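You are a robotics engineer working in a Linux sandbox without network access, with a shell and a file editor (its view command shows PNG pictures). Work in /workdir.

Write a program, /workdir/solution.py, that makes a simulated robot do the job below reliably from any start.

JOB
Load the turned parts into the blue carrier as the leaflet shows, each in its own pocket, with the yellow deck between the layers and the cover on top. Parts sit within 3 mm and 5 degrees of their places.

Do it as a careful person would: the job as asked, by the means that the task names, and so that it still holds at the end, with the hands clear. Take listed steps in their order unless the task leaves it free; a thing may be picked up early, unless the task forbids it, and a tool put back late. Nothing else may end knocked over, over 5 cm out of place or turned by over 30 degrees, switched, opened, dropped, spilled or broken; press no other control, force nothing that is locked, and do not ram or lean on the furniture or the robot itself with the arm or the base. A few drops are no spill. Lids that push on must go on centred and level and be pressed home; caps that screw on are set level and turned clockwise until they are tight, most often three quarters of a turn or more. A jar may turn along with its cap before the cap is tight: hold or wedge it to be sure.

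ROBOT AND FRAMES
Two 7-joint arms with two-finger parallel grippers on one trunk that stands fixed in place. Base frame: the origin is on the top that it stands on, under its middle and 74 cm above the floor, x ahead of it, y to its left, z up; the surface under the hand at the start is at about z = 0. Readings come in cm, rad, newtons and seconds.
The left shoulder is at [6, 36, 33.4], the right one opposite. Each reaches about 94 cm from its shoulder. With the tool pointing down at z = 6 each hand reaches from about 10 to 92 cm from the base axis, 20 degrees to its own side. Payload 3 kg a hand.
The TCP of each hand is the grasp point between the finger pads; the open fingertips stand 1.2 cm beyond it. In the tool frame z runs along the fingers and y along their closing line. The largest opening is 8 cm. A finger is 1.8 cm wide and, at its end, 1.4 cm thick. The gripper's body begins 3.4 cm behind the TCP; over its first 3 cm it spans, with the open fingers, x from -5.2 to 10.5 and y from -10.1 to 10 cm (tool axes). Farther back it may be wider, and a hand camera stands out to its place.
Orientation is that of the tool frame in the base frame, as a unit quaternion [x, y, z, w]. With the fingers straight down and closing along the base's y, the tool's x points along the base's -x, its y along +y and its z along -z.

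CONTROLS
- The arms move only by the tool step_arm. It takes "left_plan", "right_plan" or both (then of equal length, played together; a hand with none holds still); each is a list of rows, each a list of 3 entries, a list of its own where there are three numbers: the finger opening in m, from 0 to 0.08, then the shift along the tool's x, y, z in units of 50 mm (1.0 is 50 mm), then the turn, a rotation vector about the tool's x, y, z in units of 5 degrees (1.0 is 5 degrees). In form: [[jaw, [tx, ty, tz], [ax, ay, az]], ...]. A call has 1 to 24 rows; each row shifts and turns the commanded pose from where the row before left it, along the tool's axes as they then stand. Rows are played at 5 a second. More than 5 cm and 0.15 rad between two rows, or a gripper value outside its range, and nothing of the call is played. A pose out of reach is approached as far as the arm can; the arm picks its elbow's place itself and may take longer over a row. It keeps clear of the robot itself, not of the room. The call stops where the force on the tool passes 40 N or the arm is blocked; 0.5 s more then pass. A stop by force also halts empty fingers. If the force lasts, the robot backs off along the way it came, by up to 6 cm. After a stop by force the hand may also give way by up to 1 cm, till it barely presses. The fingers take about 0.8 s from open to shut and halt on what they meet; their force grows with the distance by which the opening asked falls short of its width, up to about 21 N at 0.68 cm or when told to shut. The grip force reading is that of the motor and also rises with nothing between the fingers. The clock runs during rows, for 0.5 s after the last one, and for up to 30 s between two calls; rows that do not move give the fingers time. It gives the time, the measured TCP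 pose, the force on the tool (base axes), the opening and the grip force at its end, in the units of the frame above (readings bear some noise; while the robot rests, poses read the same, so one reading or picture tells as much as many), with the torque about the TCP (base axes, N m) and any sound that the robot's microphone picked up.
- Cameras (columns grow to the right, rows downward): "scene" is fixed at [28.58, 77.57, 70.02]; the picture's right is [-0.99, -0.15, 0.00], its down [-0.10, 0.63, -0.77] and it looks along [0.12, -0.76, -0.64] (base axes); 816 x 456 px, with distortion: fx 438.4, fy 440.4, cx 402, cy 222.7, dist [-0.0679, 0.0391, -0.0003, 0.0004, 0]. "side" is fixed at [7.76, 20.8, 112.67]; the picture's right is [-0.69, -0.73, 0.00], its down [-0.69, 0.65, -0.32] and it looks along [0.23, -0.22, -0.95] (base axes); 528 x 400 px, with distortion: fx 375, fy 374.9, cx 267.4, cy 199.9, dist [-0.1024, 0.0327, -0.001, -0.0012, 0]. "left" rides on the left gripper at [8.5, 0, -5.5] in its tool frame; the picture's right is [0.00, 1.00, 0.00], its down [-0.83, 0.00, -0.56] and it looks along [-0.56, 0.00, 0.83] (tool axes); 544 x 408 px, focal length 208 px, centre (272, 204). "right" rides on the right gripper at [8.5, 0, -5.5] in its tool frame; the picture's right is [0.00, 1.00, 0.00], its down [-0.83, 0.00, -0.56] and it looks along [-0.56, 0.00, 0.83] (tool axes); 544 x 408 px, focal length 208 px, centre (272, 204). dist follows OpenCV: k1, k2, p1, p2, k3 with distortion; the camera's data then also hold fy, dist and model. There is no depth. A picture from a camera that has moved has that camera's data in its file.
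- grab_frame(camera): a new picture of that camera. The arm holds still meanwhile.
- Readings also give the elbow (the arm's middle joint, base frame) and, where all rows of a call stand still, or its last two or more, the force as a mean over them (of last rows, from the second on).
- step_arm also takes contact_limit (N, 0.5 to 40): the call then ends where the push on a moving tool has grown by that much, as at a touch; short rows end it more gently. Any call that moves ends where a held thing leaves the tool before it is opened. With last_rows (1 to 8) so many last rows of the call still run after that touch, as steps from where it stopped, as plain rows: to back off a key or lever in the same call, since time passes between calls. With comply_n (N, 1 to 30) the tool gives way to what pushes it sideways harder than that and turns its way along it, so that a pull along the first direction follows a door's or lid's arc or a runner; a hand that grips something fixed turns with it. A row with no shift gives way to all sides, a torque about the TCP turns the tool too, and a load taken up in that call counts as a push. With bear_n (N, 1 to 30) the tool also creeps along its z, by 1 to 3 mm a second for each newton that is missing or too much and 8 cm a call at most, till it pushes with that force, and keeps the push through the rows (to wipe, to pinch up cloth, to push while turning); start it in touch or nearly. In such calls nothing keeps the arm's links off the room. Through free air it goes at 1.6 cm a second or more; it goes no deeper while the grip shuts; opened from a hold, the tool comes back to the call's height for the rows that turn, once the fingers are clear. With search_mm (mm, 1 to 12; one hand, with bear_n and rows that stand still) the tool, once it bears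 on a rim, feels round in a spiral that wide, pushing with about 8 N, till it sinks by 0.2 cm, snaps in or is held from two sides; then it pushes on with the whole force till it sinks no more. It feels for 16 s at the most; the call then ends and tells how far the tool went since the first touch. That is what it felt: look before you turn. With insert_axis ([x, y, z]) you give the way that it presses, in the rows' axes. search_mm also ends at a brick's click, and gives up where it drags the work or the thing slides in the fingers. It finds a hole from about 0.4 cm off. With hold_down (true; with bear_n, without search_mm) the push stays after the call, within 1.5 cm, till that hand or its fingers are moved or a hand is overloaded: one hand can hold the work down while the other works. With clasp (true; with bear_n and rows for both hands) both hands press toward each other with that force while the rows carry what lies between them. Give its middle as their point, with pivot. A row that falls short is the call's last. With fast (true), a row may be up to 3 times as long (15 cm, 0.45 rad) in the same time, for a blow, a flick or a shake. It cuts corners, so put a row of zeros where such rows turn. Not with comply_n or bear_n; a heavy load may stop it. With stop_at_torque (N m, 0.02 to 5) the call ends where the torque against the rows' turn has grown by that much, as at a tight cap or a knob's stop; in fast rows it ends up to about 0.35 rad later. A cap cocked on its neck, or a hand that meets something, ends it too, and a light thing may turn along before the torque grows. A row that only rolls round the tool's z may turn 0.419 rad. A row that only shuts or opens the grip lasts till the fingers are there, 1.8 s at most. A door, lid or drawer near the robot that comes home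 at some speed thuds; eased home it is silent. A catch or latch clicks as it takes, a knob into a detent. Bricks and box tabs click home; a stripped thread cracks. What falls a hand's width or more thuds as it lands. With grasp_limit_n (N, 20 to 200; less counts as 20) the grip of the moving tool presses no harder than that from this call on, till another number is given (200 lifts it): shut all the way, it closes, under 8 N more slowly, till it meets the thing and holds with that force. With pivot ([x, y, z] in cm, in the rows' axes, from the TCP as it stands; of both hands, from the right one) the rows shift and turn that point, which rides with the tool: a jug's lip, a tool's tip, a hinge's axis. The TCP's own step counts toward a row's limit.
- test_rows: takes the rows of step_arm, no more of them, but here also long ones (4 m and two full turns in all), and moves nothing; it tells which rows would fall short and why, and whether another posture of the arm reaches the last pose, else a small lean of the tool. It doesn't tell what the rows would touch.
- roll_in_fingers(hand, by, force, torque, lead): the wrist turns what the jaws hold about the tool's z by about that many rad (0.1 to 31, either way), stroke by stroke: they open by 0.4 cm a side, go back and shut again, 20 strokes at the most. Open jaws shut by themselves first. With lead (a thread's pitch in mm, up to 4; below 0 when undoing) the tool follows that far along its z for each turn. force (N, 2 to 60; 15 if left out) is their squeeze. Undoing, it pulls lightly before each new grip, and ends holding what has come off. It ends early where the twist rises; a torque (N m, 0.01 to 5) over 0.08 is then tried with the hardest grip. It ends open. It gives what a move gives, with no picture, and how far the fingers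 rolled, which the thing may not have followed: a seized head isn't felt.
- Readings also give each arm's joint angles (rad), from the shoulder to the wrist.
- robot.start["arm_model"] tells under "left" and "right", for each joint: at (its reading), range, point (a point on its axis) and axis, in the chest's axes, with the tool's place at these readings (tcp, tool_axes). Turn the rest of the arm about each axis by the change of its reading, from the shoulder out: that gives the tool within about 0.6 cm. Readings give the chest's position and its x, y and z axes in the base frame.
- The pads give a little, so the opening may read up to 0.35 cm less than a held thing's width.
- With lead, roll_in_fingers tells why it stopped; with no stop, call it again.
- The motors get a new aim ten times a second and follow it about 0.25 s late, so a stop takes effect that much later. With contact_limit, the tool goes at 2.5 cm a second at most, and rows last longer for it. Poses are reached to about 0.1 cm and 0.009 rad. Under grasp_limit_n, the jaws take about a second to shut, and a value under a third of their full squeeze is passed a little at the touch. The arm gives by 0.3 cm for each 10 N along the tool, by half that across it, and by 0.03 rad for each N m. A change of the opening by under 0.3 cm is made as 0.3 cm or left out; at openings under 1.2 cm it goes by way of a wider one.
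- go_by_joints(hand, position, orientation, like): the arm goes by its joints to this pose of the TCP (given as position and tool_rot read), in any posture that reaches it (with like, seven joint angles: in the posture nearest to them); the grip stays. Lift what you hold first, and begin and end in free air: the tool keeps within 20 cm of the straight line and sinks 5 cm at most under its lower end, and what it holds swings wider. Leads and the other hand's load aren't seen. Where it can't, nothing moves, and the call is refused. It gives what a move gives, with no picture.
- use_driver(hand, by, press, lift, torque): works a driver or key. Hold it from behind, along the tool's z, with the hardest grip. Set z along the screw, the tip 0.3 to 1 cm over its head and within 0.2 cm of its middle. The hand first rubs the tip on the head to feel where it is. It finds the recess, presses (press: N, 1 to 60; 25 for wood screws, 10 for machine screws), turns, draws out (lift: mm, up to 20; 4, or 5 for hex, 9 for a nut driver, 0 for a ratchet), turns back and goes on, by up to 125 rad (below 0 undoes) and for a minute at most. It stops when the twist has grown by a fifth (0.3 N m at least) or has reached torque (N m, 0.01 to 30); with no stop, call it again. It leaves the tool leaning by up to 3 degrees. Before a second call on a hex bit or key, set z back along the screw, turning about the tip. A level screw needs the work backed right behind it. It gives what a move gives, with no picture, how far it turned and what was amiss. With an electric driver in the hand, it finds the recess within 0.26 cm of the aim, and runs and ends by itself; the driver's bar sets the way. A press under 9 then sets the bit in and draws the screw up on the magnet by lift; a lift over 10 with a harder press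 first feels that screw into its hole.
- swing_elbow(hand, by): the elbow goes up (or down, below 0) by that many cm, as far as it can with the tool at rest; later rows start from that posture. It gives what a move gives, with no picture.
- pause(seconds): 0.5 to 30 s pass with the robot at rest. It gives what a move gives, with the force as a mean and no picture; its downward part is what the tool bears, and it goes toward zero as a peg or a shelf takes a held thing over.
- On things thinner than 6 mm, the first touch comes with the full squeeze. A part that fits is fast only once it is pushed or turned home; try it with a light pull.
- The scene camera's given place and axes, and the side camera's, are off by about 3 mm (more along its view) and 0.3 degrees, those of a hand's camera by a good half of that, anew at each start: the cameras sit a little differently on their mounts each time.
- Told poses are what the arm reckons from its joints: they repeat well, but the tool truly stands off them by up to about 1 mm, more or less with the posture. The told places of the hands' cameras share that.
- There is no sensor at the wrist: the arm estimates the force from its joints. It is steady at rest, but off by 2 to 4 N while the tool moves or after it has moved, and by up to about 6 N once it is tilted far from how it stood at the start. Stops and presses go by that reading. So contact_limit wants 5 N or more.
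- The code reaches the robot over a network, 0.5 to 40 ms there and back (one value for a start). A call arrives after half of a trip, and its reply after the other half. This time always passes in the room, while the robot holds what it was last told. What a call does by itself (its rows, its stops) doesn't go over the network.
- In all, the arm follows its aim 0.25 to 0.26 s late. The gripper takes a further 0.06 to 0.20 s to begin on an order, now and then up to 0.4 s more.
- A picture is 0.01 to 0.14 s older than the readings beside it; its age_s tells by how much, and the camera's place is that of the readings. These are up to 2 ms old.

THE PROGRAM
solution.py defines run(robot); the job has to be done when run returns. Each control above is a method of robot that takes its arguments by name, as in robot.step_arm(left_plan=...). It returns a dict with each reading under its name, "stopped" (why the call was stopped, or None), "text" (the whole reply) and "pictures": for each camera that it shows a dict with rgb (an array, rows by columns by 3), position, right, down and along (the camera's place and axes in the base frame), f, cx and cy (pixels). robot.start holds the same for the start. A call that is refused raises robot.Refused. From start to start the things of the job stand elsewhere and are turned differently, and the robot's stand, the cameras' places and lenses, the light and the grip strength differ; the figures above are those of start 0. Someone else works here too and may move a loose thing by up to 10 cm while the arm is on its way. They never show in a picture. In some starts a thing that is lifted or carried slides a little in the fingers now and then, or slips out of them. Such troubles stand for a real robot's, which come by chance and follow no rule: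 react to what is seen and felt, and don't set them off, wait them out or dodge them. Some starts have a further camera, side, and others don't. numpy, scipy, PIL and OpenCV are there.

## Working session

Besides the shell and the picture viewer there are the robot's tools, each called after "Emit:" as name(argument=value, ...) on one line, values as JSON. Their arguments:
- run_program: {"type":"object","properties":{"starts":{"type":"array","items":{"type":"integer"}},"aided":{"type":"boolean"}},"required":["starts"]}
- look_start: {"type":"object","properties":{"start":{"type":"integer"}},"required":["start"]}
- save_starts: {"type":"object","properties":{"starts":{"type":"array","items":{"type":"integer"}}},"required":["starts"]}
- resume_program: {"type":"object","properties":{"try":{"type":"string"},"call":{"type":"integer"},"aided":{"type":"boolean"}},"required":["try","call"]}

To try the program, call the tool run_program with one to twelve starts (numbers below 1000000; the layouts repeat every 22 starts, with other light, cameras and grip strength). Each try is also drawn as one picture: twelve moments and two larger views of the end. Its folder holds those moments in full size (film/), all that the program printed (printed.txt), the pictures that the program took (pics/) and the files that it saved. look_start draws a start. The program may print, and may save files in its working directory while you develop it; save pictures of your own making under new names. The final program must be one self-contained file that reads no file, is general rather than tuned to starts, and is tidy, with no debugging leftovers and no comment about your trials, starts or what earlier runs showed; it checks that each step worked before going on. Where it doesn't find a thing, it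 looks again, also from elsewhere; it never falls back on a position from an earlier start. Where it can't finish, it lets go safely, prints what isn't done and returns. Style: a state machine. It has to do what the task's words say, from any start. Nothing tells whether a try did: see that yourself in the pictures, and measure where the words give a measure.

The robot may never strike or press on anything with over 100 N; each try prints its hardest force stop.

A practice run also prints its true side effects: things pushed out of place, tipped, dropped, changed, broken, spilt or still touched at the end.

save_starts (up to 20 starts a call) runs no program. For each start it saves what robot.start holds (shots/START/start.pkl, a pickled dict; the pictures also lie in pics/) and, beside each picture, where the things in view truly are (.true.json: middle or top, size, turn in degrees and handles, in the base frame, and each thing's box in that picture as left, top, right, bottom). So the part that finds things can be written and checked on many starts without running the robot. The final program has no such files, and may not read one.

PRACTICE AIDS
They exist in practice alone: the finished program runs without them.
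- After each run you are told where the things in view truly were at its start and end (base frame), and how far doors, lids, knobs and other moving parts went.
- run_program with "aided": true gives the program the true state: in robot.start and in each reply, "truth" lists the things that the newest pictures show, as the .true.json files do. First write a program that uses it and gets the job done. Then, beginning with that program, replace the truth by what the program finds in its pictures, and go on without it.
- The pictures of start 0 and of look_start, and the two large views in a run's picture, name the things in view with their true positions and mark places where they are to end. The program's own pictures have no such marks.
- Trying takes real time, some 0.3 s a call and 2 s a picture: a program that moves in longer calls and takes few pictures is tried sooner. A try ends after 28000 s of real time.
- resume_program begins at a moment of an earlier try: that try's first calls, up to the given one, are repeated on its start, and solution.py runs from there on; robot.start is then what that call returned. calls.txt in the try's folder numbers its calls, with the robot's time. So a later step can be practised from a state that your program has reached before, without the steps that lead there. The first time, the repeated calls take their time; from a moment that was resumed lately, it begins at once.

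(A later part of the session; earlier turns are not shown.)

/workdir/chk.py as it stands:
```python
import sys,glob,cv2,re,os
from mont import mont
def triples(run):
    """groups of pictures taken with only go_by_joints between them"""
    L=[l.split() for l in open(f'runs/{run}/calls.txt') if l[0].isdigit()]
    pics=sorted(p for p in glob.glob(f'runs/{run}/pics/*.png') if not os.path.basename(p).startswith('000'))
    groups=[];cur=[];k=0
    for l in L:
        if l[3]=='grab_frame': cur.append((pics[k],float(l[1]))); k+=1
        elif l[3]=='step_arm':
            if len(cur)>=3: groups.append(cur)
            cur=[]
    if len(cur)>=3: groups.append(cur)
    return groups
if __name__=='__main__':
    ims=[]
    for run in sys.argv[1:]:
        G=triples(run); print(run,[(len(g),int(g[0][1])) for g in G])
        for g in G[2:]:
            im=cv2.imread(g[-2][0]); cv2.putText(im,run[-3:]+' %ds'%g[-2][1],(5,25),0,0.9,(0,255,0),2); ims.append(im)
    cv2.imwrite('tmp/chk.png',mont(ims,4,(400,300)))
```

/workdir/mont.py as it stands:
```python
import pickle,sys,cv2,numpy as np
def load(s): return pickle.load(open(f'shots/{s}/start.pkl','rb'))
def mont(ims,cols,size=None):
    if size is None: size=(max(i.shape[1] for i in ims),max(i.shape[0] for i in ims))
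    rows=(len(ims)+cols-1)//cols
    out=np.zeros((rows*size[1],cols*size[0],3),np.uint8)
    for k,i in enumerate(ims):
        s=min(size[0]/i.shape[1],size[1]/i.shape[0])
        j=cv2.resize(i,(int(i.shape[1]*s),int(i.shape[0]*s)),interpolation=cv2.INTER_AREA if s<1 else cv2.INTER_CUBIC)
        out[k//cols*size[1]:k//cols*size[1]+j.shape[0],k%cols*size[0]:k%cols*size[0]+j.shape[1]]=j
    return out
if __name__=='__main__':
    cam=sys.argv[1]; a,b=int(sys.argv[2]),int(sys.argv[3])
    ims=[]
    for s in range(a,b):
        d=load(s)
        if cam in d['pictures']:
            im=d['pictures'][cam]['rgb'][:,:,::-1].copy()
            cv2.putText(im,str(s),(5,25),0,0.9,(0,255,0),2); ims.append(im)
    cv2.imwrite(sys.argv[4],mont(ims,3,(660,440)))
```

View /workdir/tmp/chk.png

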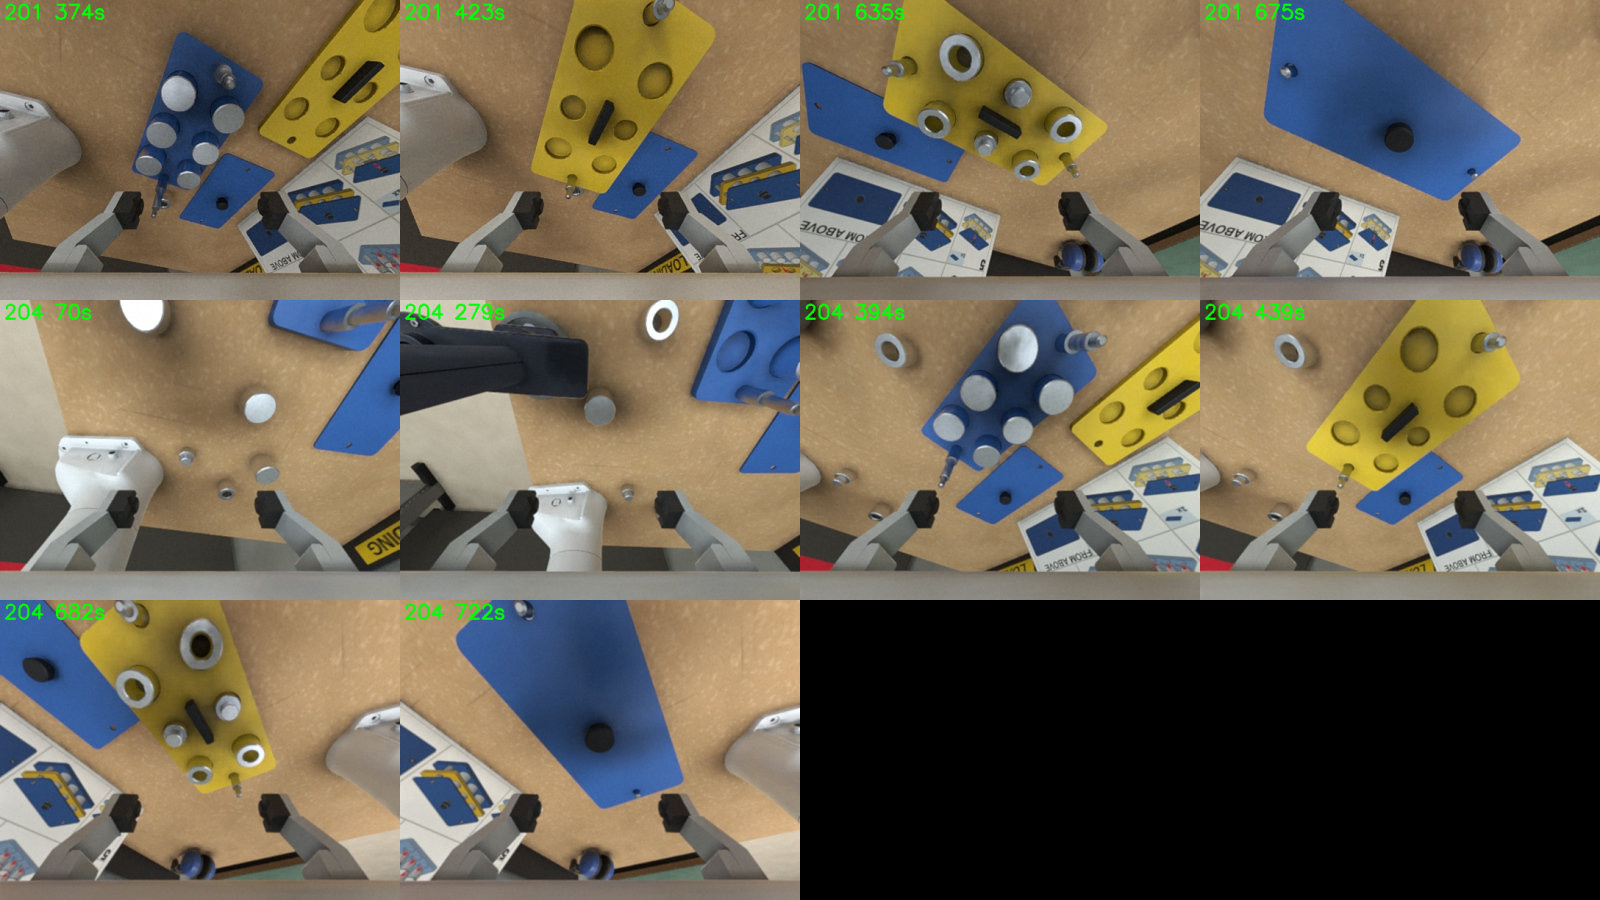

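Emit:
run_program(starts=[212,213,214,215,216,217,218,219,220,221])

```text
start 212: the program ran to its end; ended at 668 s after 481 calls; force stops 0; side effects: none; picture: runs/021_start212/film.png
truly, at the start (base frame, cm): yellow middle deck middle [48.9, 25.6, 1.8], turned -95.0 degrees; blue carrier cover middle [48.3, -5.4, 1.5], turned -89.0 degrees; large turned spacer middle [12.0, 20.8, 2.5], turned 51.0 degrees; bored bush middle [34.8, 35.6, 1.8], turned 150.0 degrees; large turned spacer middle [24.8, 42.2, 2.5], turned 20.0 degrees; stepped spigot middle [14.2, 9.2, 1.8], turned 132.0 degrees; large turned spacer middle [20.6, 57.2, 2.5], turned -166.0 degrees; bored bush middle [18.5, -0.1, 1.8], turned 98.0 degrees; large turned spacer middle [32.8, -22.1, 2.5], turned -9.0 degrees; bored bush middle [45.3, 56.8, 1.8], turned 54.0 degrees; large turned spacer middle [32.8, -14.7, 2.5], turned -81.0 degrees; stepped spigot middle [17.0, -26.5, 1.8], turned -2.0 degrees; large turned spacer middle [15.7, -18.4, 2.5], turned -153.0 degrees; bored bush middle [39.3, -44.2, 1.8], turned 52.0 degrees; leaflet middle [70.3, 2.9, 13.3], turned -89.0 degrees; blue carrier base middle [31.5, 10.0, 6.1], turned -90.0 degrees
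truly, at the end (base frame, cm): yellow middle deck middle [31.5, 10.0, 8.1], turned -90.0 degrees; blue carrier cover middle [31.5, 9.9, 12.0], turned -90.0 degrees; bored bush middle [27.6, 2.8, 8.5], turned 18.0 degrees; large turned spacer middle [27.5, 2.7, 3.6], turned -78.0 degrees; stepped spigot middle [27.5, 10.0, 8.5], turned 124.0 degrees; large turned spacer middle [35.4, 17.2, 3.6], turned 52.0 degrees; bored bush middle [35.5, 17.3, 8.5], turned -150.0 degrees; large turned spacer middle [35.5, 2.7, 3.6], turned -16.0 degrees; bored bush middle [35.5, 2.7, 8.5], turned -96.0 degrees; stepped spigot middle [35.4, 10.0, 8.5], turned -38.0 degrees; large turned spacer middle [27.5, 10.0, 3.6], turned 177.0 degrees; bored bush middle [27.5, 17.3, 8.5], turned 105.0 degrees
The carrier is loaded and covered.

start 213: the program ran to its end; ended at 649 s after 460 calls; force stops 0; side effects: none; picture: runs/021_start213/film.png
truly, at the start (base frame, cm): yellow middle deck middle [50.1, 5.7, 1.8], turned -93.0 degrees; blue carrier cover middle [50.2, -24.7, 1.5], turned -91.0 degrees; large turned spacer middle [37.3, 16.9, 2.5], turned -13.0 degrees; bored bush middle [45.9, 27.7, 1.8], turned 15.0 degrees; large turned spacer middle [15.5, 20.5, 2.5], turned -18.0 degrees; stepped spigot middle [18.1, 10.9, 1.8], turned 121.0 degrees; large turned spacer middle [29.2, 29.3, 2.5], turned -164.0 degrees; bored bush middle [25.2, -57.0, 1.8], turned 56.0 degrees; large turned spacer middle [14.1, -12.7, 2.5], turned 10.0 degrees; bored bush middle [29.4, 16.8, 1.8], turned -124.0 degrees; large turned spacer middle [31.1, -30.3, 2.5], turned 104.0 degrees; stepped spigot middle [19.6, -44.3, 1.8], turned -30.0 degrees; large turned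 spacer middle [40.7, -47.9, 2.5], turned 167.0 degrees; bored bush middle [10.4, -21.6, 1.8], turned -47.0 degrees; leaflet middle [70.7, -13.2, 13.3], turned -89.0 degrees; ear defenders middle [66.0, 44.0, 4.1], turned -70.0 degrees
truly, at the end (base frame, cm): yellow middle deck middle [31.5, -10.1, 8.1], turned -90.0 degrees; blue carrier cover middle [31.5, -10.1, 12.0], turned -90.0 degrees; large turned spacer middle [27.5, -9.9, 3.6], turned -110.0 degrees; bored bush middle [27.5, -17.3, 8.5], turned 8.0 degrees; large turned spacer middle [35.5, -2.7, 3.6], turned -4.0 degrees; stepped spigot middle [35.5, -10.0, 8.5], turned 24.0 degrees; large turned spacer middle [27.5, -2.8, 3.6], turned -179.0 degrees; bored bush middle [27.5, -2.9, 8.5], turned -79.0 degrees; large turned spacer middle [27.5, -17.3, 3.6], turned -12.0 degrees; bored bush middle [35.5, -2.9, 8.5], turned -168.0 degrees; large turned spacer middle [35.5, -17.3, 3.6], turned -129.0 degrees; stepped spigot middle [27.5, -10.0, 8.5], turned 172.0 degrees; large turned spacer middle [35.5, -10.0, 3.6], turned -170.0 degrees; bored bush middle [35.4, -17.2, 8.5], turned -106.0 degrees
The carrier is loaded and covered.

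start 214: the program ran to its end; ended at 878 s after 661 calls; force stops 0; side effects: none; picture: runs/021_start214/film.png
truly, at the start (base frame, cm): yellow middle deck middle [50.1, 8.6, 1.8], turned -91.0 degrees; blue carrier cover middle [49.5, -27.5, 1.5], turned -90.0 degrees; large turned spacer middle [49.1, 38.8, 2.5], turned -36.0 degrees; bored bush middle [10.9, 17.0, 1.8], turned -145.0 degrees; large turned spacer middle [26.7, 27.9, 2.5], turned -98.0 degrees; stepped spigot middle [46.2, 28.3, 1.8], turned -158.0 degrees; large turned spacer middle [31.3, 14.3, 2.5], turned 179.0 degrees; bored bush middle [10.7, -53.0, 1.8], turned 66.0 degrees; large turned spacer middle [51.0, -51.9, 2.5], turned 141.0 degrees; bored bush middle [12.6, 4.9, 1.8], turned -179.0 degrees; large turned spacer middle [34.5, -30.7, 2.5], turned 95.0 degrees; stepped spigot middle [22.9, -38.5, 1.8], turned -111.0 degrees; large turned spacer middle [41.2, -49.5, 2.5], turned -108.0 degrees; bored bush middle [28.9, -60.3, 1.8], turned 97.0 degrees; leaflet middle [69.4, -7.2, 13.3], turned -88.0 degrees; blue carrier base middle [31.5, -10.0, 6.1], turned -90.0 degrees
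truly, at the end (base frame, cm): yellow middle deck middle [31.5, -10.0, 8.1], turned -90.0 degrees; blue carrier cover middle [31.5, -9.9, 12.0], turned -90.0 degrees; large turned spacer middle [27.5, -10.0, 3.6], turned -119.0 degrees; bored bush middle [35.4, -2.7, 8.5], turned -136.0 degrees; large turned spacer middle [35.4, -17.3, 3.6], turned -1.0 degrees; stepped spigot middle [27.5, -10.1, 8.5], turned 142.0 degrees; large turned spacer middle [27.6, -17.2, 3.6], turned 112.0 degrees; bored bush middle [27.4, -2.8, 8.5], turned -65.0 degrees; large turned spacer middle [35.5, -9.9, 3.6], turned 66.0 degrees; bored bush middle [27.6, -17.3, 8.5], turned -135.0 degrees; large turned spacer middle [27.5, -2.9, 3.6], turned -168.0 degrees; stepped spigot middle [35.4, -10.0, 8.5], turned -52.0 degrees; large turned spacer middle [35.5, -2.8, 3.6], turned 49.0 degrees; bored bush middle [35.4, -17.1, 8.5], turned 143.0 degrees
The carrier is loaded and covered.

start 215: the program ran to its end; ended at 941 s after 632 calls; force stops 0; side effects: none; picture: runs/021_start215/film.png
truly, at the start (base frame, cm): yellow middle deck middle [48.8, -3.1, 1.8], turned -90.0 degrees; blue carrier cover middle [49.4, -36.3, 1.5], turned -86.0 degrees; large turned spacer middle [24.1, 11.2, 2.5], turned -133.0 degrees; bored bush middle [15.9, 19.4, 1.8], turned -63.0 degrees; large turned spacer middle [20.7, -0.3, 2.5], turned -131.0 degrees; stepped spigot middle [20.7, -7.1, 1.8], turned 98.0 degrees; large turned spacer middle [44.3, 29.4, 2.5], turned 98.0 degrees; bored bush middle [22.0, -56.2, 1.8], turned 22.0 degrees; large turned spacer middle [41.5, -62.4, 2.5], turned 113.0 degrees; bored bush middle [30.0, 0.5, 1.8], turned 46.0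 degrees; large turned spacer middle [28.2, -63.7, 2.5], turned 178.0 degrees; stepped spigot middle [14.2, -45.1, 1.8], turned 90.0 degrees; large turned spacer middle [29.0, -44.7, 2.5], turned 126.0 degrees; bored bush middle [14.6, -50.8, 1.8], turned -105.0 degrees; ear defenders middle [66.0, 34.0, 4.1], turned -70.0 degrees; leaflet middle [68.9, -19.2, 13.3], turned -91.0 degrees
truly, at the end (base frame, cm): yellow middle deck middle [31.5, -20.0, 8.1], turned -90.0 degrees; blue carrier cover middle [31.5, -20.0, 12.0], turned 90.0 degrees; large turned spacer middle [27.6, -12.9, 3.6], turned 136.0 degrees; large turned spacer middle [27.4, -20.1, 3.6], turned 146.0 degrees; stepped spigot middle [35.5, -20.0, 8.5], turned -81.0 degrees; large turned spacer middle [35.5, -20.1, 3.6], turned -7.0 degrees; bored bush middle [35.6, -27.2, 8.5], turned 74.0 degrees; large turned spacer middle [35.4, -27.3, 3.6], turned 67.0 degrees; bored bush middle [27.6, -12.9, 8.5], turned 38.0 degrees; large turned spacer middle [35.5, -12.8, 3.6], turned -14.0 degrees; stepped spigot middle [27.5, -20.1, 8.5], turned -138.0 degrees; large turned spacer middle [27.4, -27.2, 3.6], turned -128.0 degrees; bored bush middle [27.6, -27.2, 8.5], turned -21.0 degrees; brass pusher star middle [30.3, 100.0, 0.7], turned -90.0 degrees; tee handle hex key middle [41.5, 107.5, 6.7], turned -90.0 degrees
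The carrier is loaded and covered.

start 216: the program ran to its end; ended at 661 s after 483 calls; force stops 0; side effects: none; picture: runs/021_start216/film.png
truly, at the start (base frame, cm): yellow middle deck middle [49.7, 43.2, 1.8], turned -90.0 degrees; blue carrier cover middle [48.2, 4.4, 1.5], turned -91.0 degrees; large turned spacer middle [22.2, 40.7, 2.5], turned -157.0 degrees; bored bush middle [33.1, 68.1, 1.8], turned 1.0 degrees; large turned spacer middle [26.2, 50.6, 2.5], turned 113.0 degrees; stepped spigot middle [20.4, 66.1, 1.8], turned -31.0 degrees; large turned spacer middle [36.2, 45.7, 2.5], turned -105.0 degrees; bored bush middle [12.2, -19.5, 1.8], turned -62.0 degrees; large turned spacer middle [27.1, -0.9, 2.5], turned 175.0 degrees; bored bush middle [35.6, 60.5, 1.8], turned 17.0 degrees; large turned spacer middle [14.5, 2.8, 2.5], turned 3.0 degrees; stepped spigot middle [31.3, -25.5, 1.8], turned 54.0 degrees; large turned spacer middle [46.2, -17.4, 2.5], turned -146.0 degrees; bored bush middle [15.5, -11.4, 1.8], turned -153.0 degrees; leaflet middle [69.8, 20.4, 13.3], turned -93.0 degrees; blue carrier base middle [31.5, 20.0, 6.1], turned -90.0 degrees
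truly, at the end (base frame, cm): yellow middle deck middle [31.5, 20.1, 8.1], turned -90.0 degrees; blue carrier cover middle [31.5, 20.1, 12.0], turned 90.0 degrees; large turned spacer middle [27.5, 27.2, 3.6], turned 113.0 degrees; bored bush middle [35.5, 12.8, 8.5], turned -149.0 degrees; large turned spacer middle [27.5, 12.7, 3.6], turned 143.0 degrees; stepped spigot middle [27.6, 20.1, 8.5], turned -61.0 degrees; large turned spacer middle [35.5, 12.7, 3.6], turned 157.0 degrees; bored bush middle [27.6, 27.3, 8.5], turned -85.0 degrees; large turned spacer middle [35.5, 27.1, 3.6], turned -140.0 degrees; bored bush middle [35.6, 27.2, 8.5], turned -14.0 degrees; large turned spacer middle [27.4, 20.0, 3.6], turned -75.0 degrees; bored bush middle [27.4, 12.9, 8.5], turned -170.0 degrees
The carrier is loaded and covered.

start 217: the program ran to its end; ended at 763 s after 522 calls; force stops 0; side effects: none; picture: runs/021_start217/film.png
truly, at the start (base frame, cm): yellow middle deck middle [49.8, 6.1, 1.8], turned -94.0 degrees; blue carrier cover middle [49.4, -29.0, 1.5], turned -93.0 degrees; large turned spacer middle [9.9, 1.4, 2.5], turned 23.0 degrees; bored bush middle [48.1, 27.1, 1.8], turned -170.0 degrees; large turned spacer middle [20.5, 32.6, 2.5], turned 65.0 degrees; stepped spigot middle [29.9, 28.0, 1.8], turned 149.0 degrees; large turned spacer middle [34.1, 12.8, 2.5], turned 22.0 degrees; bored bush middle [10.2, -50.5, 1.8], turned -154.0 degrees; large turned spacer middle [34.3, -38.7, 2.5], turned -115.0 degrees; bored bush middle [22.6, 18.8, 1.8], turned -136.0 degrees; large turned spacer middle [18.0, -10.3, 2.5], turned -118.0 degrees; stepped spigot middle [14.1, -25.5, 1.8], turned -104.0 degrees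; large turned spacer middle [40.7, -48.0, 2.5], turned -7.0 degrees; bored bush middle [36.7, -29.7, 1.8], turned -157.0 degrees; ear defenders middle [66.0, 44.0, 4.1], turned -70.0 degrees; leaflet middle [70.4, -6.9, 13.3], turned -94.0 degrees
truly, at the end (base frame, cm): yellow middle deck middle [31.5, -10.1, 8.1], turned -90.0 degrees; blue carrier cover middle [31.5, -10.1, 12.0], turned -90.0 degrees; bored bush middle [27.5, -17.3, 8.5], turned 131.0 degrees; large turned spacer middle [35.5, -17.3, 3.6], turned -85.0 degrees; stepped spigot middle [27.6, -10.0, 8.5], turned -159.0 degrees; large turned spacer middle [35.5, -10.0, 3.6], turned 37.0 degrees; large turned spacer middle [27.4, -2.7, 3.6], turned 156.0 degrees; bored bush middle [35.6, -2.8, 8.5], turned -142.0 degrees; stepped spigot middle [35.6, -10.0, 8.5], turned -119.0 degrees; large turned spacer middle [27.5, -10.0, 3.6], turned 93.0 degrees; bored bush middle [35.6, -17.2, 8.5], turned -67.0 degrees
The carrier is loaded and covered.

start 218: the program ran to its end; ended at 686 s after 481 calls; force stops 0; side effects: none; picture: runs/021_start218/film.png
truly, at the start (base frame, cm): yellow middle deck middle [48.8, 3.0, 1.8], turned -94.0 degrees; blue carrier cover middle [48.9, -27.9, 1.5], turned -94.0 degrees; large turned spacer middle [30.8, 10.7, 2.5], turned -171.0 degrees; bored bush middle [21.5, 19.3, 1.8], turned -45.0 degrees; large turned spacer middle [27.4, 37.2, 2.5], turned -57.0 degrees; stepped spigot middle [36.6, 19.2, 1.8], turned 128.0 degrees; large turned spacer middle [7.6, 19.5, 2.5], turned -81.0 degrees; bored bush middle [16.5, -18.6, 1.8], turned -31.0 degrees; large turned spacer middle [10.7, -46.8, 2.5], turned 53.0 degrees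; bored bush middle [51.7, 28.4, 1.8], turned 4.0 degrees; large turned spacer middle [14.8, -6.8, 2.5], turned 86.0 degrees; stepped spigot middle [24.4, -47.9, 1.8], turned 124.0 degrees; large turned spacer middle [31.4, -36.4, 2.5], turned -150.0 degrees; bored bush middle [44.3, -47.3, 1.8], turned -176.0 degrees; leaflet middle [70.8, -15.4, 13.3], turned -90.0 degrees; ear defenders middle [66.0, 44.0, 4.1], turned -70.0 degrees
truly, at the end (base frame, cm): yellow middle deck middle [31.6, -10.1, 8.1], turned -90.0 degrees; blue carrier cover middle [31.6, -10.0, 12.0], turned -90.0 degrees; large turned spacer middle [27.6, -10.0, 3.6], turned 152.0 degrees; bored bush middle [35.6, -2.9, 8.5], turned -68.0 degrees; large turned spacer middle [35.5, -17.1, 3.6], turned -94.0 degrees; stepped spigot middle [35.5, -10.0, 8.5], turned 98.0 degrees; large turned spacer middle [27.5, -2.8, 3.6], turned -126.0 degrees; bored bush middle [35.6, -17.3, 8.5], turned -53.0 degrees; bored bush middle [27.6, -17.3, 8.5], turned -4.0 degrees; large turned spacer middle [27.5, -17.3, 3.6], turned 145.0 degrees; stepped spigot middle [27.6, -10.0, 8.5], turned -176.0 degrees; large turned spacer middle [35.4, -10.0, 3.6], turned -143.0 degrees; bored bush middle [27.6, -2.9, 8.5], turned -154.0 degrees
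The carrier is loaded and covered.

start 219: the program ran to its end; ended at 723 s after 489 calls; force stops 0; side effects: none; picture: runs/021_start219/film.png
truly, at the start (base frame, cm): yellow middle deck middle [50.0, 37.7, 1.8], turned -94.0 degrees; blue carrier cover middle [50.3, 1.5, 1.5], turned -98.0 degrees; large turned spacer middle [32.7, 65.9, 2.5], turned -152.0 degrees; bored bush middle [37.1, 43.8, 1.8], turned -89.0 degrees; large turned spacer middle [10.7, 47.8, 2.5], turned -16.0 degrees; stepped spigot middle [29.5, 39.6, 1.8], turned 52.0 degrees; large turned spacer middle [26.7, 56.6, 2.5], turned -93.0 degrees; bored bush middle [28.3, -3.5, 1.8], turned -75.0 degrees; large turned spacer middle [29.6, -16.9, 2.5], turned -15.0 degrees; bored bush middle [33.9, 50.7, 1.8], turned 60.0 degrees; large turned spacer middle [24.6, -30.6, 2.5], turned 32.0 degrees; stepped spigot middle [35.3, -6.1, 1.8], turned -14.0 degrees; large turned spacer middle [39.0, -30.7, 2.5], turned -113.0 degrees; bored bush middle [11.5, 1.2, 1.8], turned -118.0 degrees; leaflet middle [71.0, 15.9, 13.3], turned -90.0 degrees; ear defenders middle [66.0, 74.0, 4.1], turned -70.0 degrees
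truly, at the end (base frame, cm): yellow middle deck middle [31.5, 19.9, 8.1], turned -90.0 degrees; blue carrier cover middle [31.5, 20.0, 12.0], turned -90.0 degrees; large turned spacer middle [35.5, 27.2, 3.6], turned -152.0 degrees; bored bush middle [35.4, 27.1, 8.5], turned -126.0 degrees; large turned spacer middle [27.6, 27.2, 3.6], turned 119.0 degrees; stepped spigot middle [27.5, 19.8, 8.5], turned -30.0 degrees; large turned spacer middle [35.6, 12.8, 3.6], turned -26.0 degrees; bored bush middle [35.5, 12.8, 8.5], turned 75.0 degrees; large turned spacer middle [35.6, 20.0, 3.6], turned -142.0 degrees; bored bush middle [27.5, 12.7, 8.5], turned -112.0 degrees; large turned spacer middle [27.5, 12.9, 3.6], turned 123.0 degrees; stepped spigot middle [35.5, 19.9, 8.5], turned 121.0 degrees; large turned spacer middle [27.5, 20.0, 3.6], turned 82.0 degrees; bored bush middle [27.5, 27.0, 8.5], turned 152.0 degrees
The carrier is loaded and covered.

start 220: the program ran to its end; ended at 659 s after 473 calls; force stops 0; side effects: none; picture: runs/021_start220/film.png
truly, at the start (base frame, cm): yellow middle deck middle [49.1, 6.4, 1.8], turned -95.0 degrees; blue carrier cover middle [49.4, -29.1, 1.5], turned -90.0 degrees; large turned spacer middle [42.3, 39.8, 2.5], turned -90.0 degrees; bored bush middle [41.1, 29.3, 1.8], turned -33.0 degrees; large turned spacer middle [13.3, 18.6, 2.5], turned -15.0 degrees; stepped spigot middle [36.9, 11.4, 1.8], turned 93.0 degrees; large turned spacer middle [22.0, 14.7, 2.5], turned -145.0 degrees; bored bush middle [16.0, -47.2, 1.8], turned 37.0 degrees; large turned spacer middle [50.4, -49.7, 2.5], turned -170.0 degrees; bored bush middle [52.4, 29.9, 1.8], turned -154.0 degrees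; large turned spacer middle [26.8, -35.4, 2.5], turned 152.0 degrees; stepped spigot middle [8.4, -20.5, 1.8], turned 153.0 degrees; large turned spacer middle [34.4, -57.7, 2.5], turned -87.0 degrees; bored bush middle [29.5, -45.1, 1.8], turned -15.0 degrees; ear defenders middle [66.0, 44.0, 4.1], turned -70.0 degrees; leaflet middle [69.5, -1.5, 13.3], turned -90.0 degrees
truly, at the end (base frame, cm): yellow middle deck middle [31.5, -10.1, 8.1], turned -90.0 degrees; blue carrier cover middle [31.5, -10.1, 12.0], turned -90.0 degrees; large turned spacer middle [27.5, -9.9, 3.6], turned -157.0 degrees; bored bush middle [35.5, -17.2, 8.5], turned -130.0 degrees; large turned spacer middle [27.5, -2.7, 3.6], turned -22.0 degrees; stepped spigot middle [27.5, -10.1, 8.5], turned 3.0 degrees; large turned spacer middle [35.5, -2.8, 3.6], turned -48.0 degrees; bored bush middle [27.5, -2.8, 8.5], turned -158.0 degrees; large turned spacer middle [35.6, -10.1, 3.6], turned -155.0 degrees; bored bush middle [27.6, -17.3, 8.5], turned -146.0 degrees; large turned spacer middle [27.5, -17.1, 3.6], turned -57.0 degrees; stepped spigot middle [35.5, -10.1, 8.5], turned 101.0 degrees; large turned spacer middle [35.5, -17.3, 3.6], turned -132.0 degrees; bored bush middle [35.5, -2.9, 8.5], turned 8.0 degrees
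The carrier is loaded and covered.

start 221: the program ran to its end; ended at 716 s after 520 calls; force stops 0; side effects: none; picture: runs/021_start221/film.png
truly, at the start (base frame, cm): yellow middle deck middle [48.8, 25.1, 1.8], turned -93.0 degrees; blue carrier cover middle [48.5, -4.9, 1.5], turned -90.0 degrees; large turned spacer middle [19.0, 43.5, 2.5], turned -43.0 degrees; bored bush middle [36.4, 46.5, 1.8], turned 77.0 degrees; large turned spacer middle [12.5, 20.8, 2.5], turned -72.0 degrees; stepped spigot middle [26.9, 42.6, 1.8], turned -127.0 degrees; large turned spacer middle [25.4, 30.7, 2.5], turned 41.0 degrees; bored bush middle [7.0, -9.6, 1.8], turned -70.0 degrees; large turned spacer middle [29.1, -24.4, 2.5], turned -136.0 degrees; bored bush middle [44.1, 49.0, 1.8], turned -110.0 degrees; large turned spacer middle [21.0, -11.3, 2.5], turned -72.0 degrees; stepped spigot middle [38.0, -29.5, 1.8], turned -179.0 degrees; large turned spacer middle [46.1, -28.5, 2.5], turned 174.0 degrees; bored bush middle [23.2, -36.8, 1.8], turned 80.0 degrees; leaflet middle [68.8, 8.2, 13.3], turned -92.0 degrees; blue carrier base middle [31.5, 10.0, 6.1], turned -90.0 degrees
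truly, at the end (base frame, cm): yellow middle deck middle [31.5, 10.0, 8.1], turned -90.0 degrees; blue carrier cover middle [31.6, 10.0, 12.0], turned -90.0 degrees; large turned spacer middle [27.5, 2.9, 3.6], turned -156.0 degrees; bored bush middle [27.6, 2.7, 8.5], turned 93.0 degrees; large turned spacer middle [27.4, 17.2, 3.6], turned -139.0 degrees; stepped spigot middle [27.6, 10.0, 8.5], turned -127.0 degrees; large turned spacer middle [35.5, 17.2, 3.6], turned -109.0 degrees; bored bush middle [35.5, 17.2, 8.5], turned -52.0 degrees; large turned spacer middle [35.4, 2.8, 3.6], turned -98.0 degrees; bored bush middle [35.5, 2.9, 8.5], turned 160.0 degrees; large turned spacer middle [35.5, 10.0, 3.6], turned -64.0 degrees; stepped spigot middle [35.6, 10.0, 8.5], turned -171.0 degrees; large turned spacer middle [27.5, 10.0, 3.6], turned -6.0 degrees; bored bush middle [27.5, 17.3, 8.5], turned 171.0 degrees
The carrier is loaded and covered.
```

```bash
cd /workdir && python chk.py $(ls runs | grep ^021); python chk.py 021_start212 021_start215 021_start216 021_start217 021_start218 >/dev/null; python - <<'E'
import cv2
from chk import *
ims=[]
for run in ['021_start%d'%s for s in (212,215,216,217,218)]:
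    for g in triples(run)[2:]:
        im=cv2.imread(g[-2][0]); cv2.putText(im,run[-3:]+' %ds'%g[-2][1],(5,30),0,1.1,(0,255,0),2); ims.append(im)
cv2.imwrite('tmp/chk2.png',mont(ims,5,(360,270)))
E
```

```text
021_start212 [(4, 11), (4, 29), (3, 316), (3, 357), (3, 613), (3, 656)]
021_start213 [(4, 12), (4, 30), (3, 286), (3, 331), (3, 596), (3, 637)]
021_start214 [(4, 9), (4, 27), (3, 66), (3, 175), (4, 189), (4, 206), (3, 231), (3, 296), (3, 334), (3, 453), (3, 496), (3, 599), (3, 785), (3, 827), (3, 866)]
021_start215 [(4, 10), (4, 27), (3, 217), (3, 423), (3, 470), (3, 882), (3, 929)]
021_start216 [(4, 12), (4, 30), (3, 109), (3, 348), (3, 397), (3, 607), (3, 651)]
021_start217 [(4, 10), (4, 29), (3, 147), (3, 409), (3, 454), (3, 711), (3, 751)]
021_start218 [(4, 10), (4, 27), (3, 358), (3, 404), (3, 635), (3, 674)]
021_start219 [(4, 14), (4, 32), (3, 378), (3, 429), (3, 666), (3, 711)]
021_start220 [(4, 11), (4, 29), (3, 296), (3, 340), (3, 453), (3, 609), (3, 647)]
021_start221 [(4, 13), (4, 29), (3, 336), (3, 378), (3, 418), (3, 658), (3, 704)]
```

View /workdir/tmp/chk2.png

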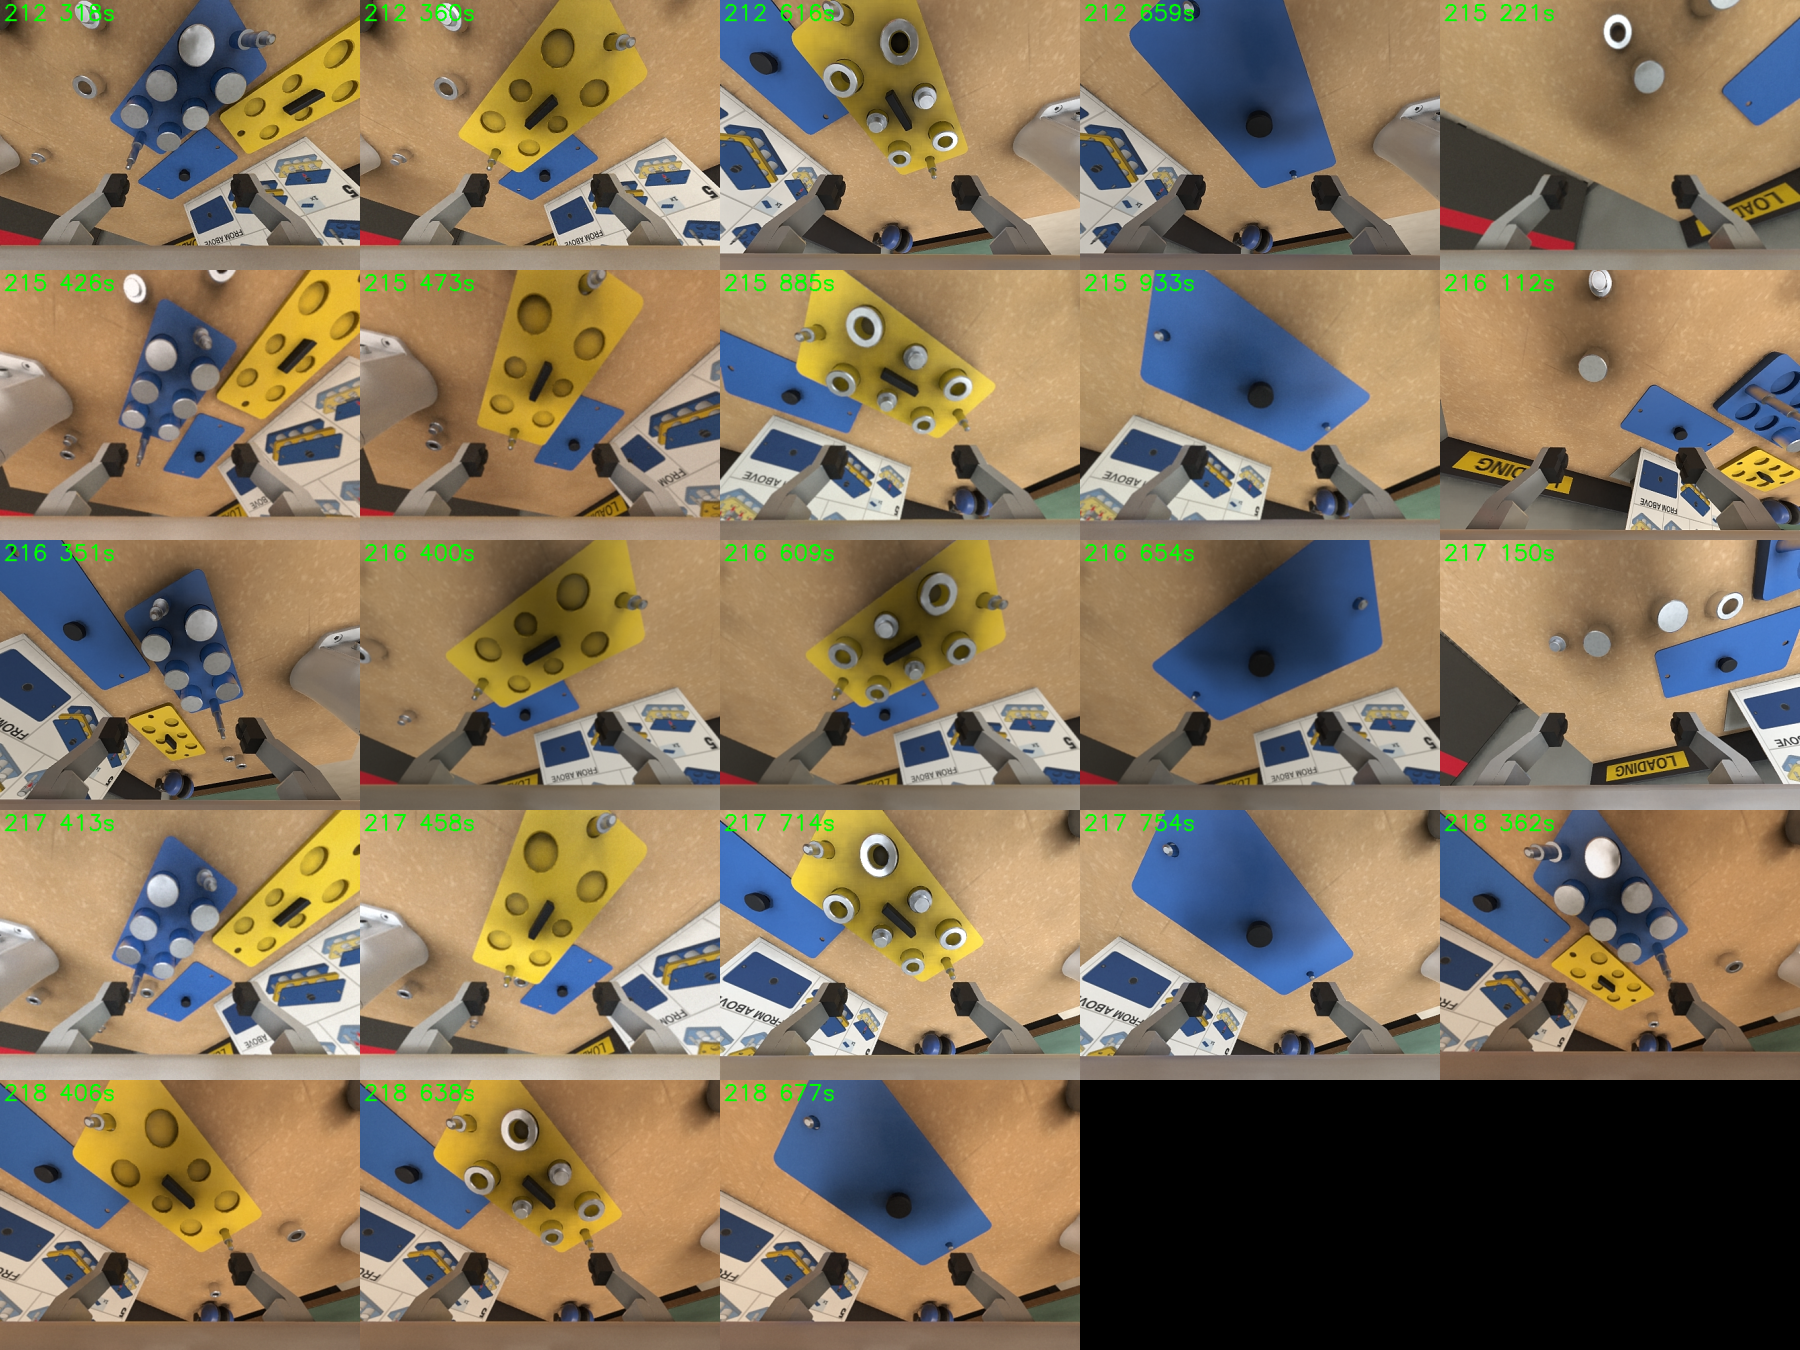

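```bash
cd /workdir && cat > chk3.py <<'E'
from chk import *
def events(ev,out):
    ims=[]
    for s,t in ev:
        run=os.path.basename(glob.glob('runs/02?_start%d'%s)[0])
        L=[l.split() for l in open(f'runs/{run}/calls.txt') if l[0].isdigit()]
        pics=sorted(p for p in glob.glob(f'runs/{run}/pics/*.png') if not os.path.basename(p).startswith('000'))
        I=[i for i,l in enumerate(L) if l[3]=='grab_frame']; T=[float(L[i][1]) for i in I]
        k=min(range(len(T)),key=lambda k:abs(T[k]-t-.5))
        print(s,t,' '.join(l[3][0] for l in L[I[k-2]+1:I[k]]).replace('p g','PIC'))
        for j in (k-1,k+1):
            im=cv2.imread(pics[j]); cv2.putText(im,'%d %ds'%(s,T[j]),(5,30),0,1.1,(0,255,0),2); ims.append(im)
    cv2.imwrite(out,mont(ims,6,(320,240)))
if __name__=='__main__':
    events([(202,128),(203,335),(204,66),(204,275),(205,421),(207,649),(207,677),(209,312),(211,108),(215,217),(216,109),(217,147),(220,453),(221,418)],'tmp/ev1.png')
    events([(214,t) for t in (66,175,231,296,334,599,785,827,866)],'tmp/ev2.png')
E
python chk3.py
```

```text
202 128 s s s s s s PIC s g p
203 335 s s PIC s s s s s s s g g p
204 66 g PIC s g g g p
204 275 s g PIC s g p
205 421 s s g PIC s g p
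207 649 s s s s s s PIC s g p
207 677 s s PIC s s s g s s s s g p
209 312 s s PIC s s s s s s s s g p
211 108 s s g PIC s g p
215 217 s s g PIC s g p
216 109 s s g PIC s g g g g p
217 147 s s g PIC s g p
220 453 s s s s s s PIC s g p
221 418 s s s s s s PIC s g p
214 66 s s PIC s s s s s s s g p
214 175 s s PIC s s s g s s s s g p
214 231 g PIC s g g g p
214 296 s s g PIC s g p
214 334 s s s g PIC s s s s s s g p
214 599 s s PIC s s s s s s s g p
214 785 s s PIC s s s s s s s s g p
214 827 s s s s s s PIC s g p
214 866 s s s s s s PIC s g p
```

View /workdir/tmp/ev1.png

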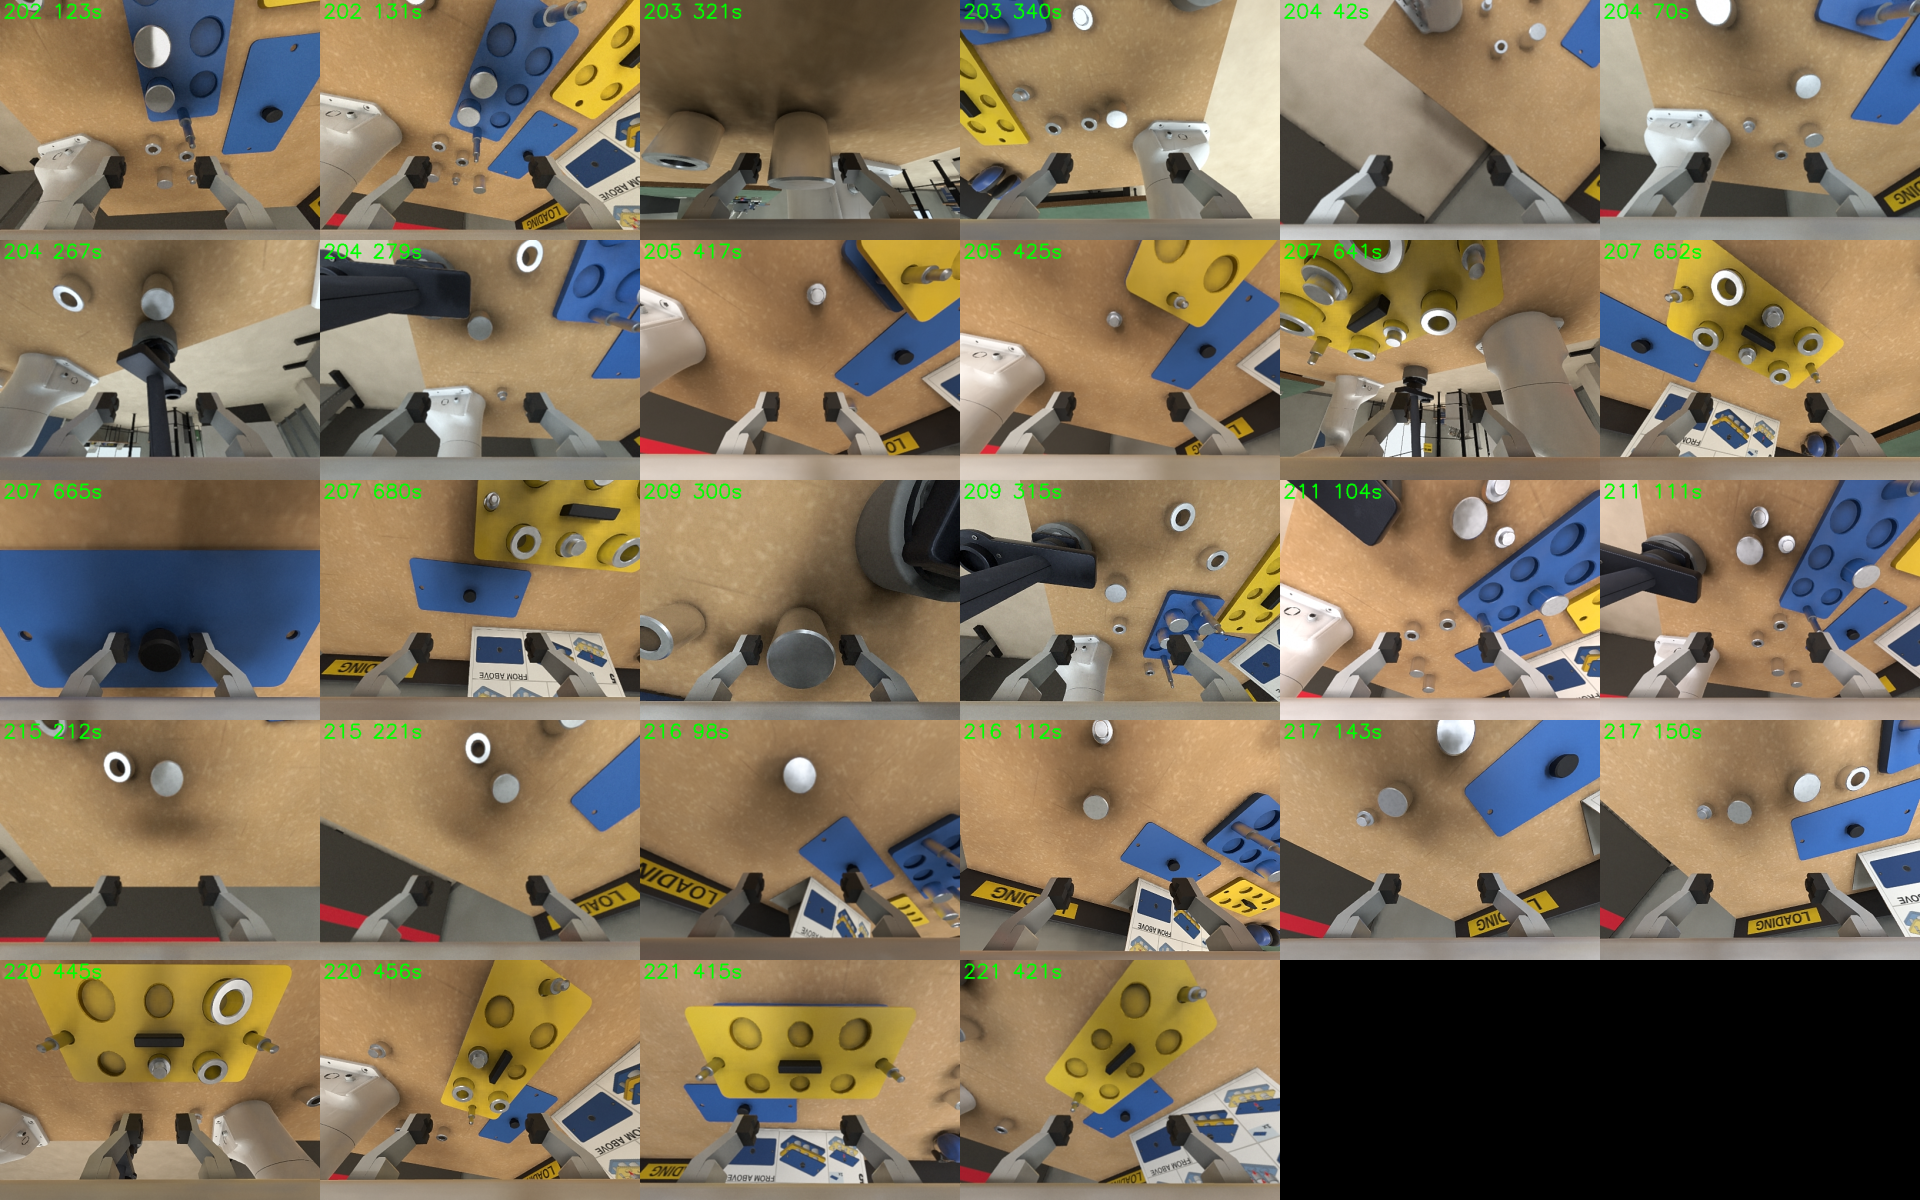

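View /workdir/tmp/ev2.png

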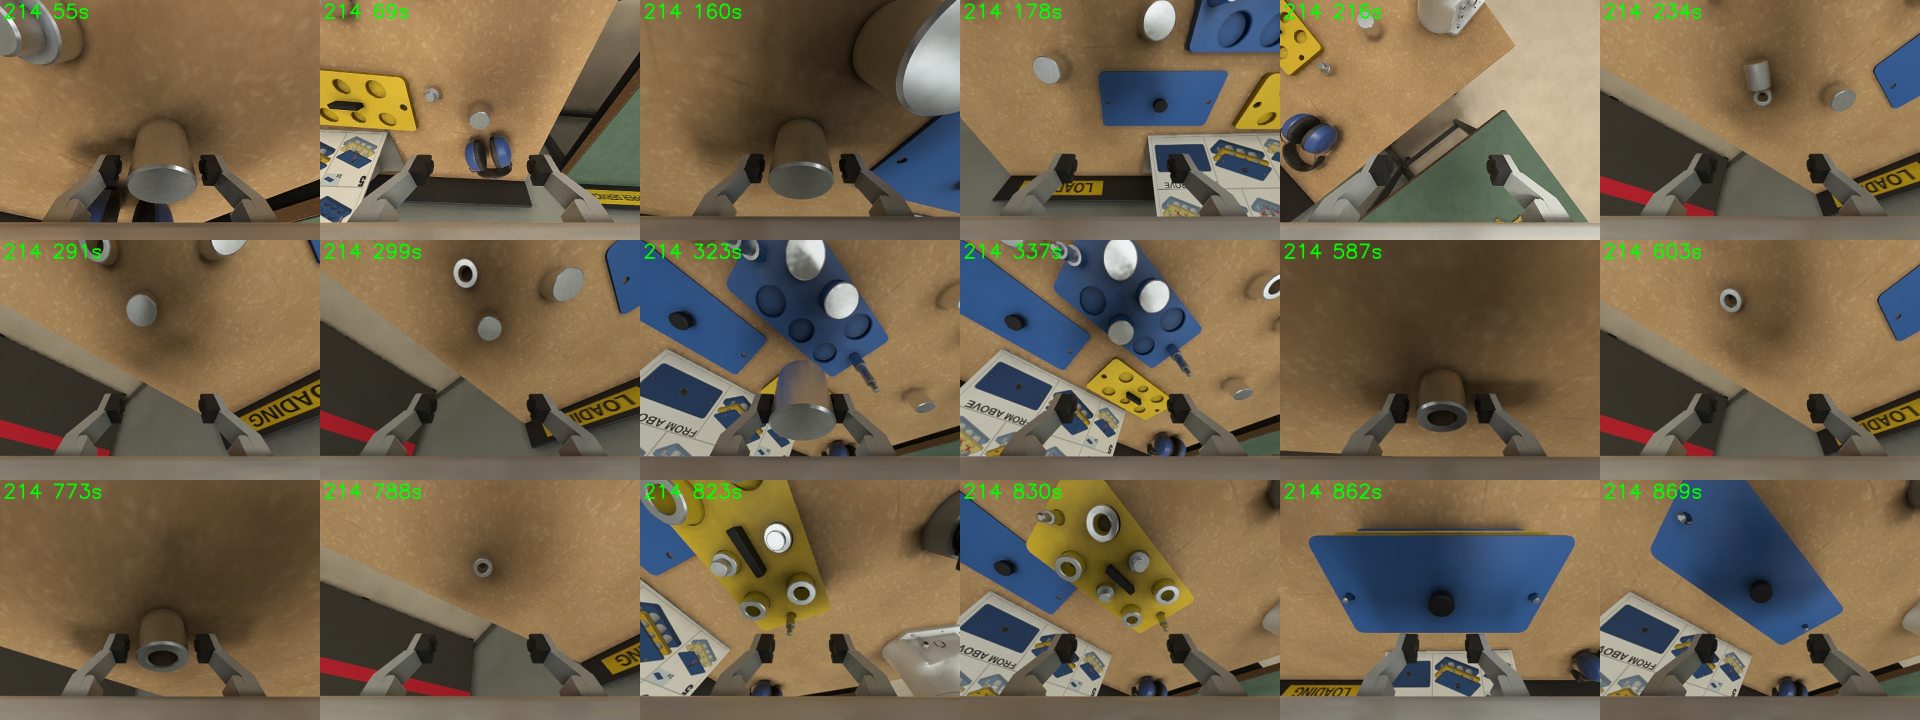

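```bash
cd /workdir && python - <<'E'
from chk3 import *
events([(221,336),(221,378),(221,418)],'tmp/ev3.png')
E
cmp solution.py runs/021_start221/solution.py && cmp solution.py runs/020_start200/solution.py && echo "tested file is the final file"; grep -nE "\bopen\(|pickle|truth|DEV|import os|imwrite|TODO" solution.py; grep -nE "print\(" solution.py; grep -niE "(#|\"\"\").*(trial|earlier run|start [0-9]|debug)" solution.py; cat runs/02[01]_*/printed.txt | sort | uniq -c
```

```text
221 336 s s g PIC s g p
221 378 s s s s s s PIC s g p
221 418 s s s s s s PIC s g p
tested file is the final file
1786:            print("The carrier is loaded and covered.")
1789:            print("Not done. Not seen in the carrier:", ", ".join(missing))
     22 The carrier is loaded and covered.
```

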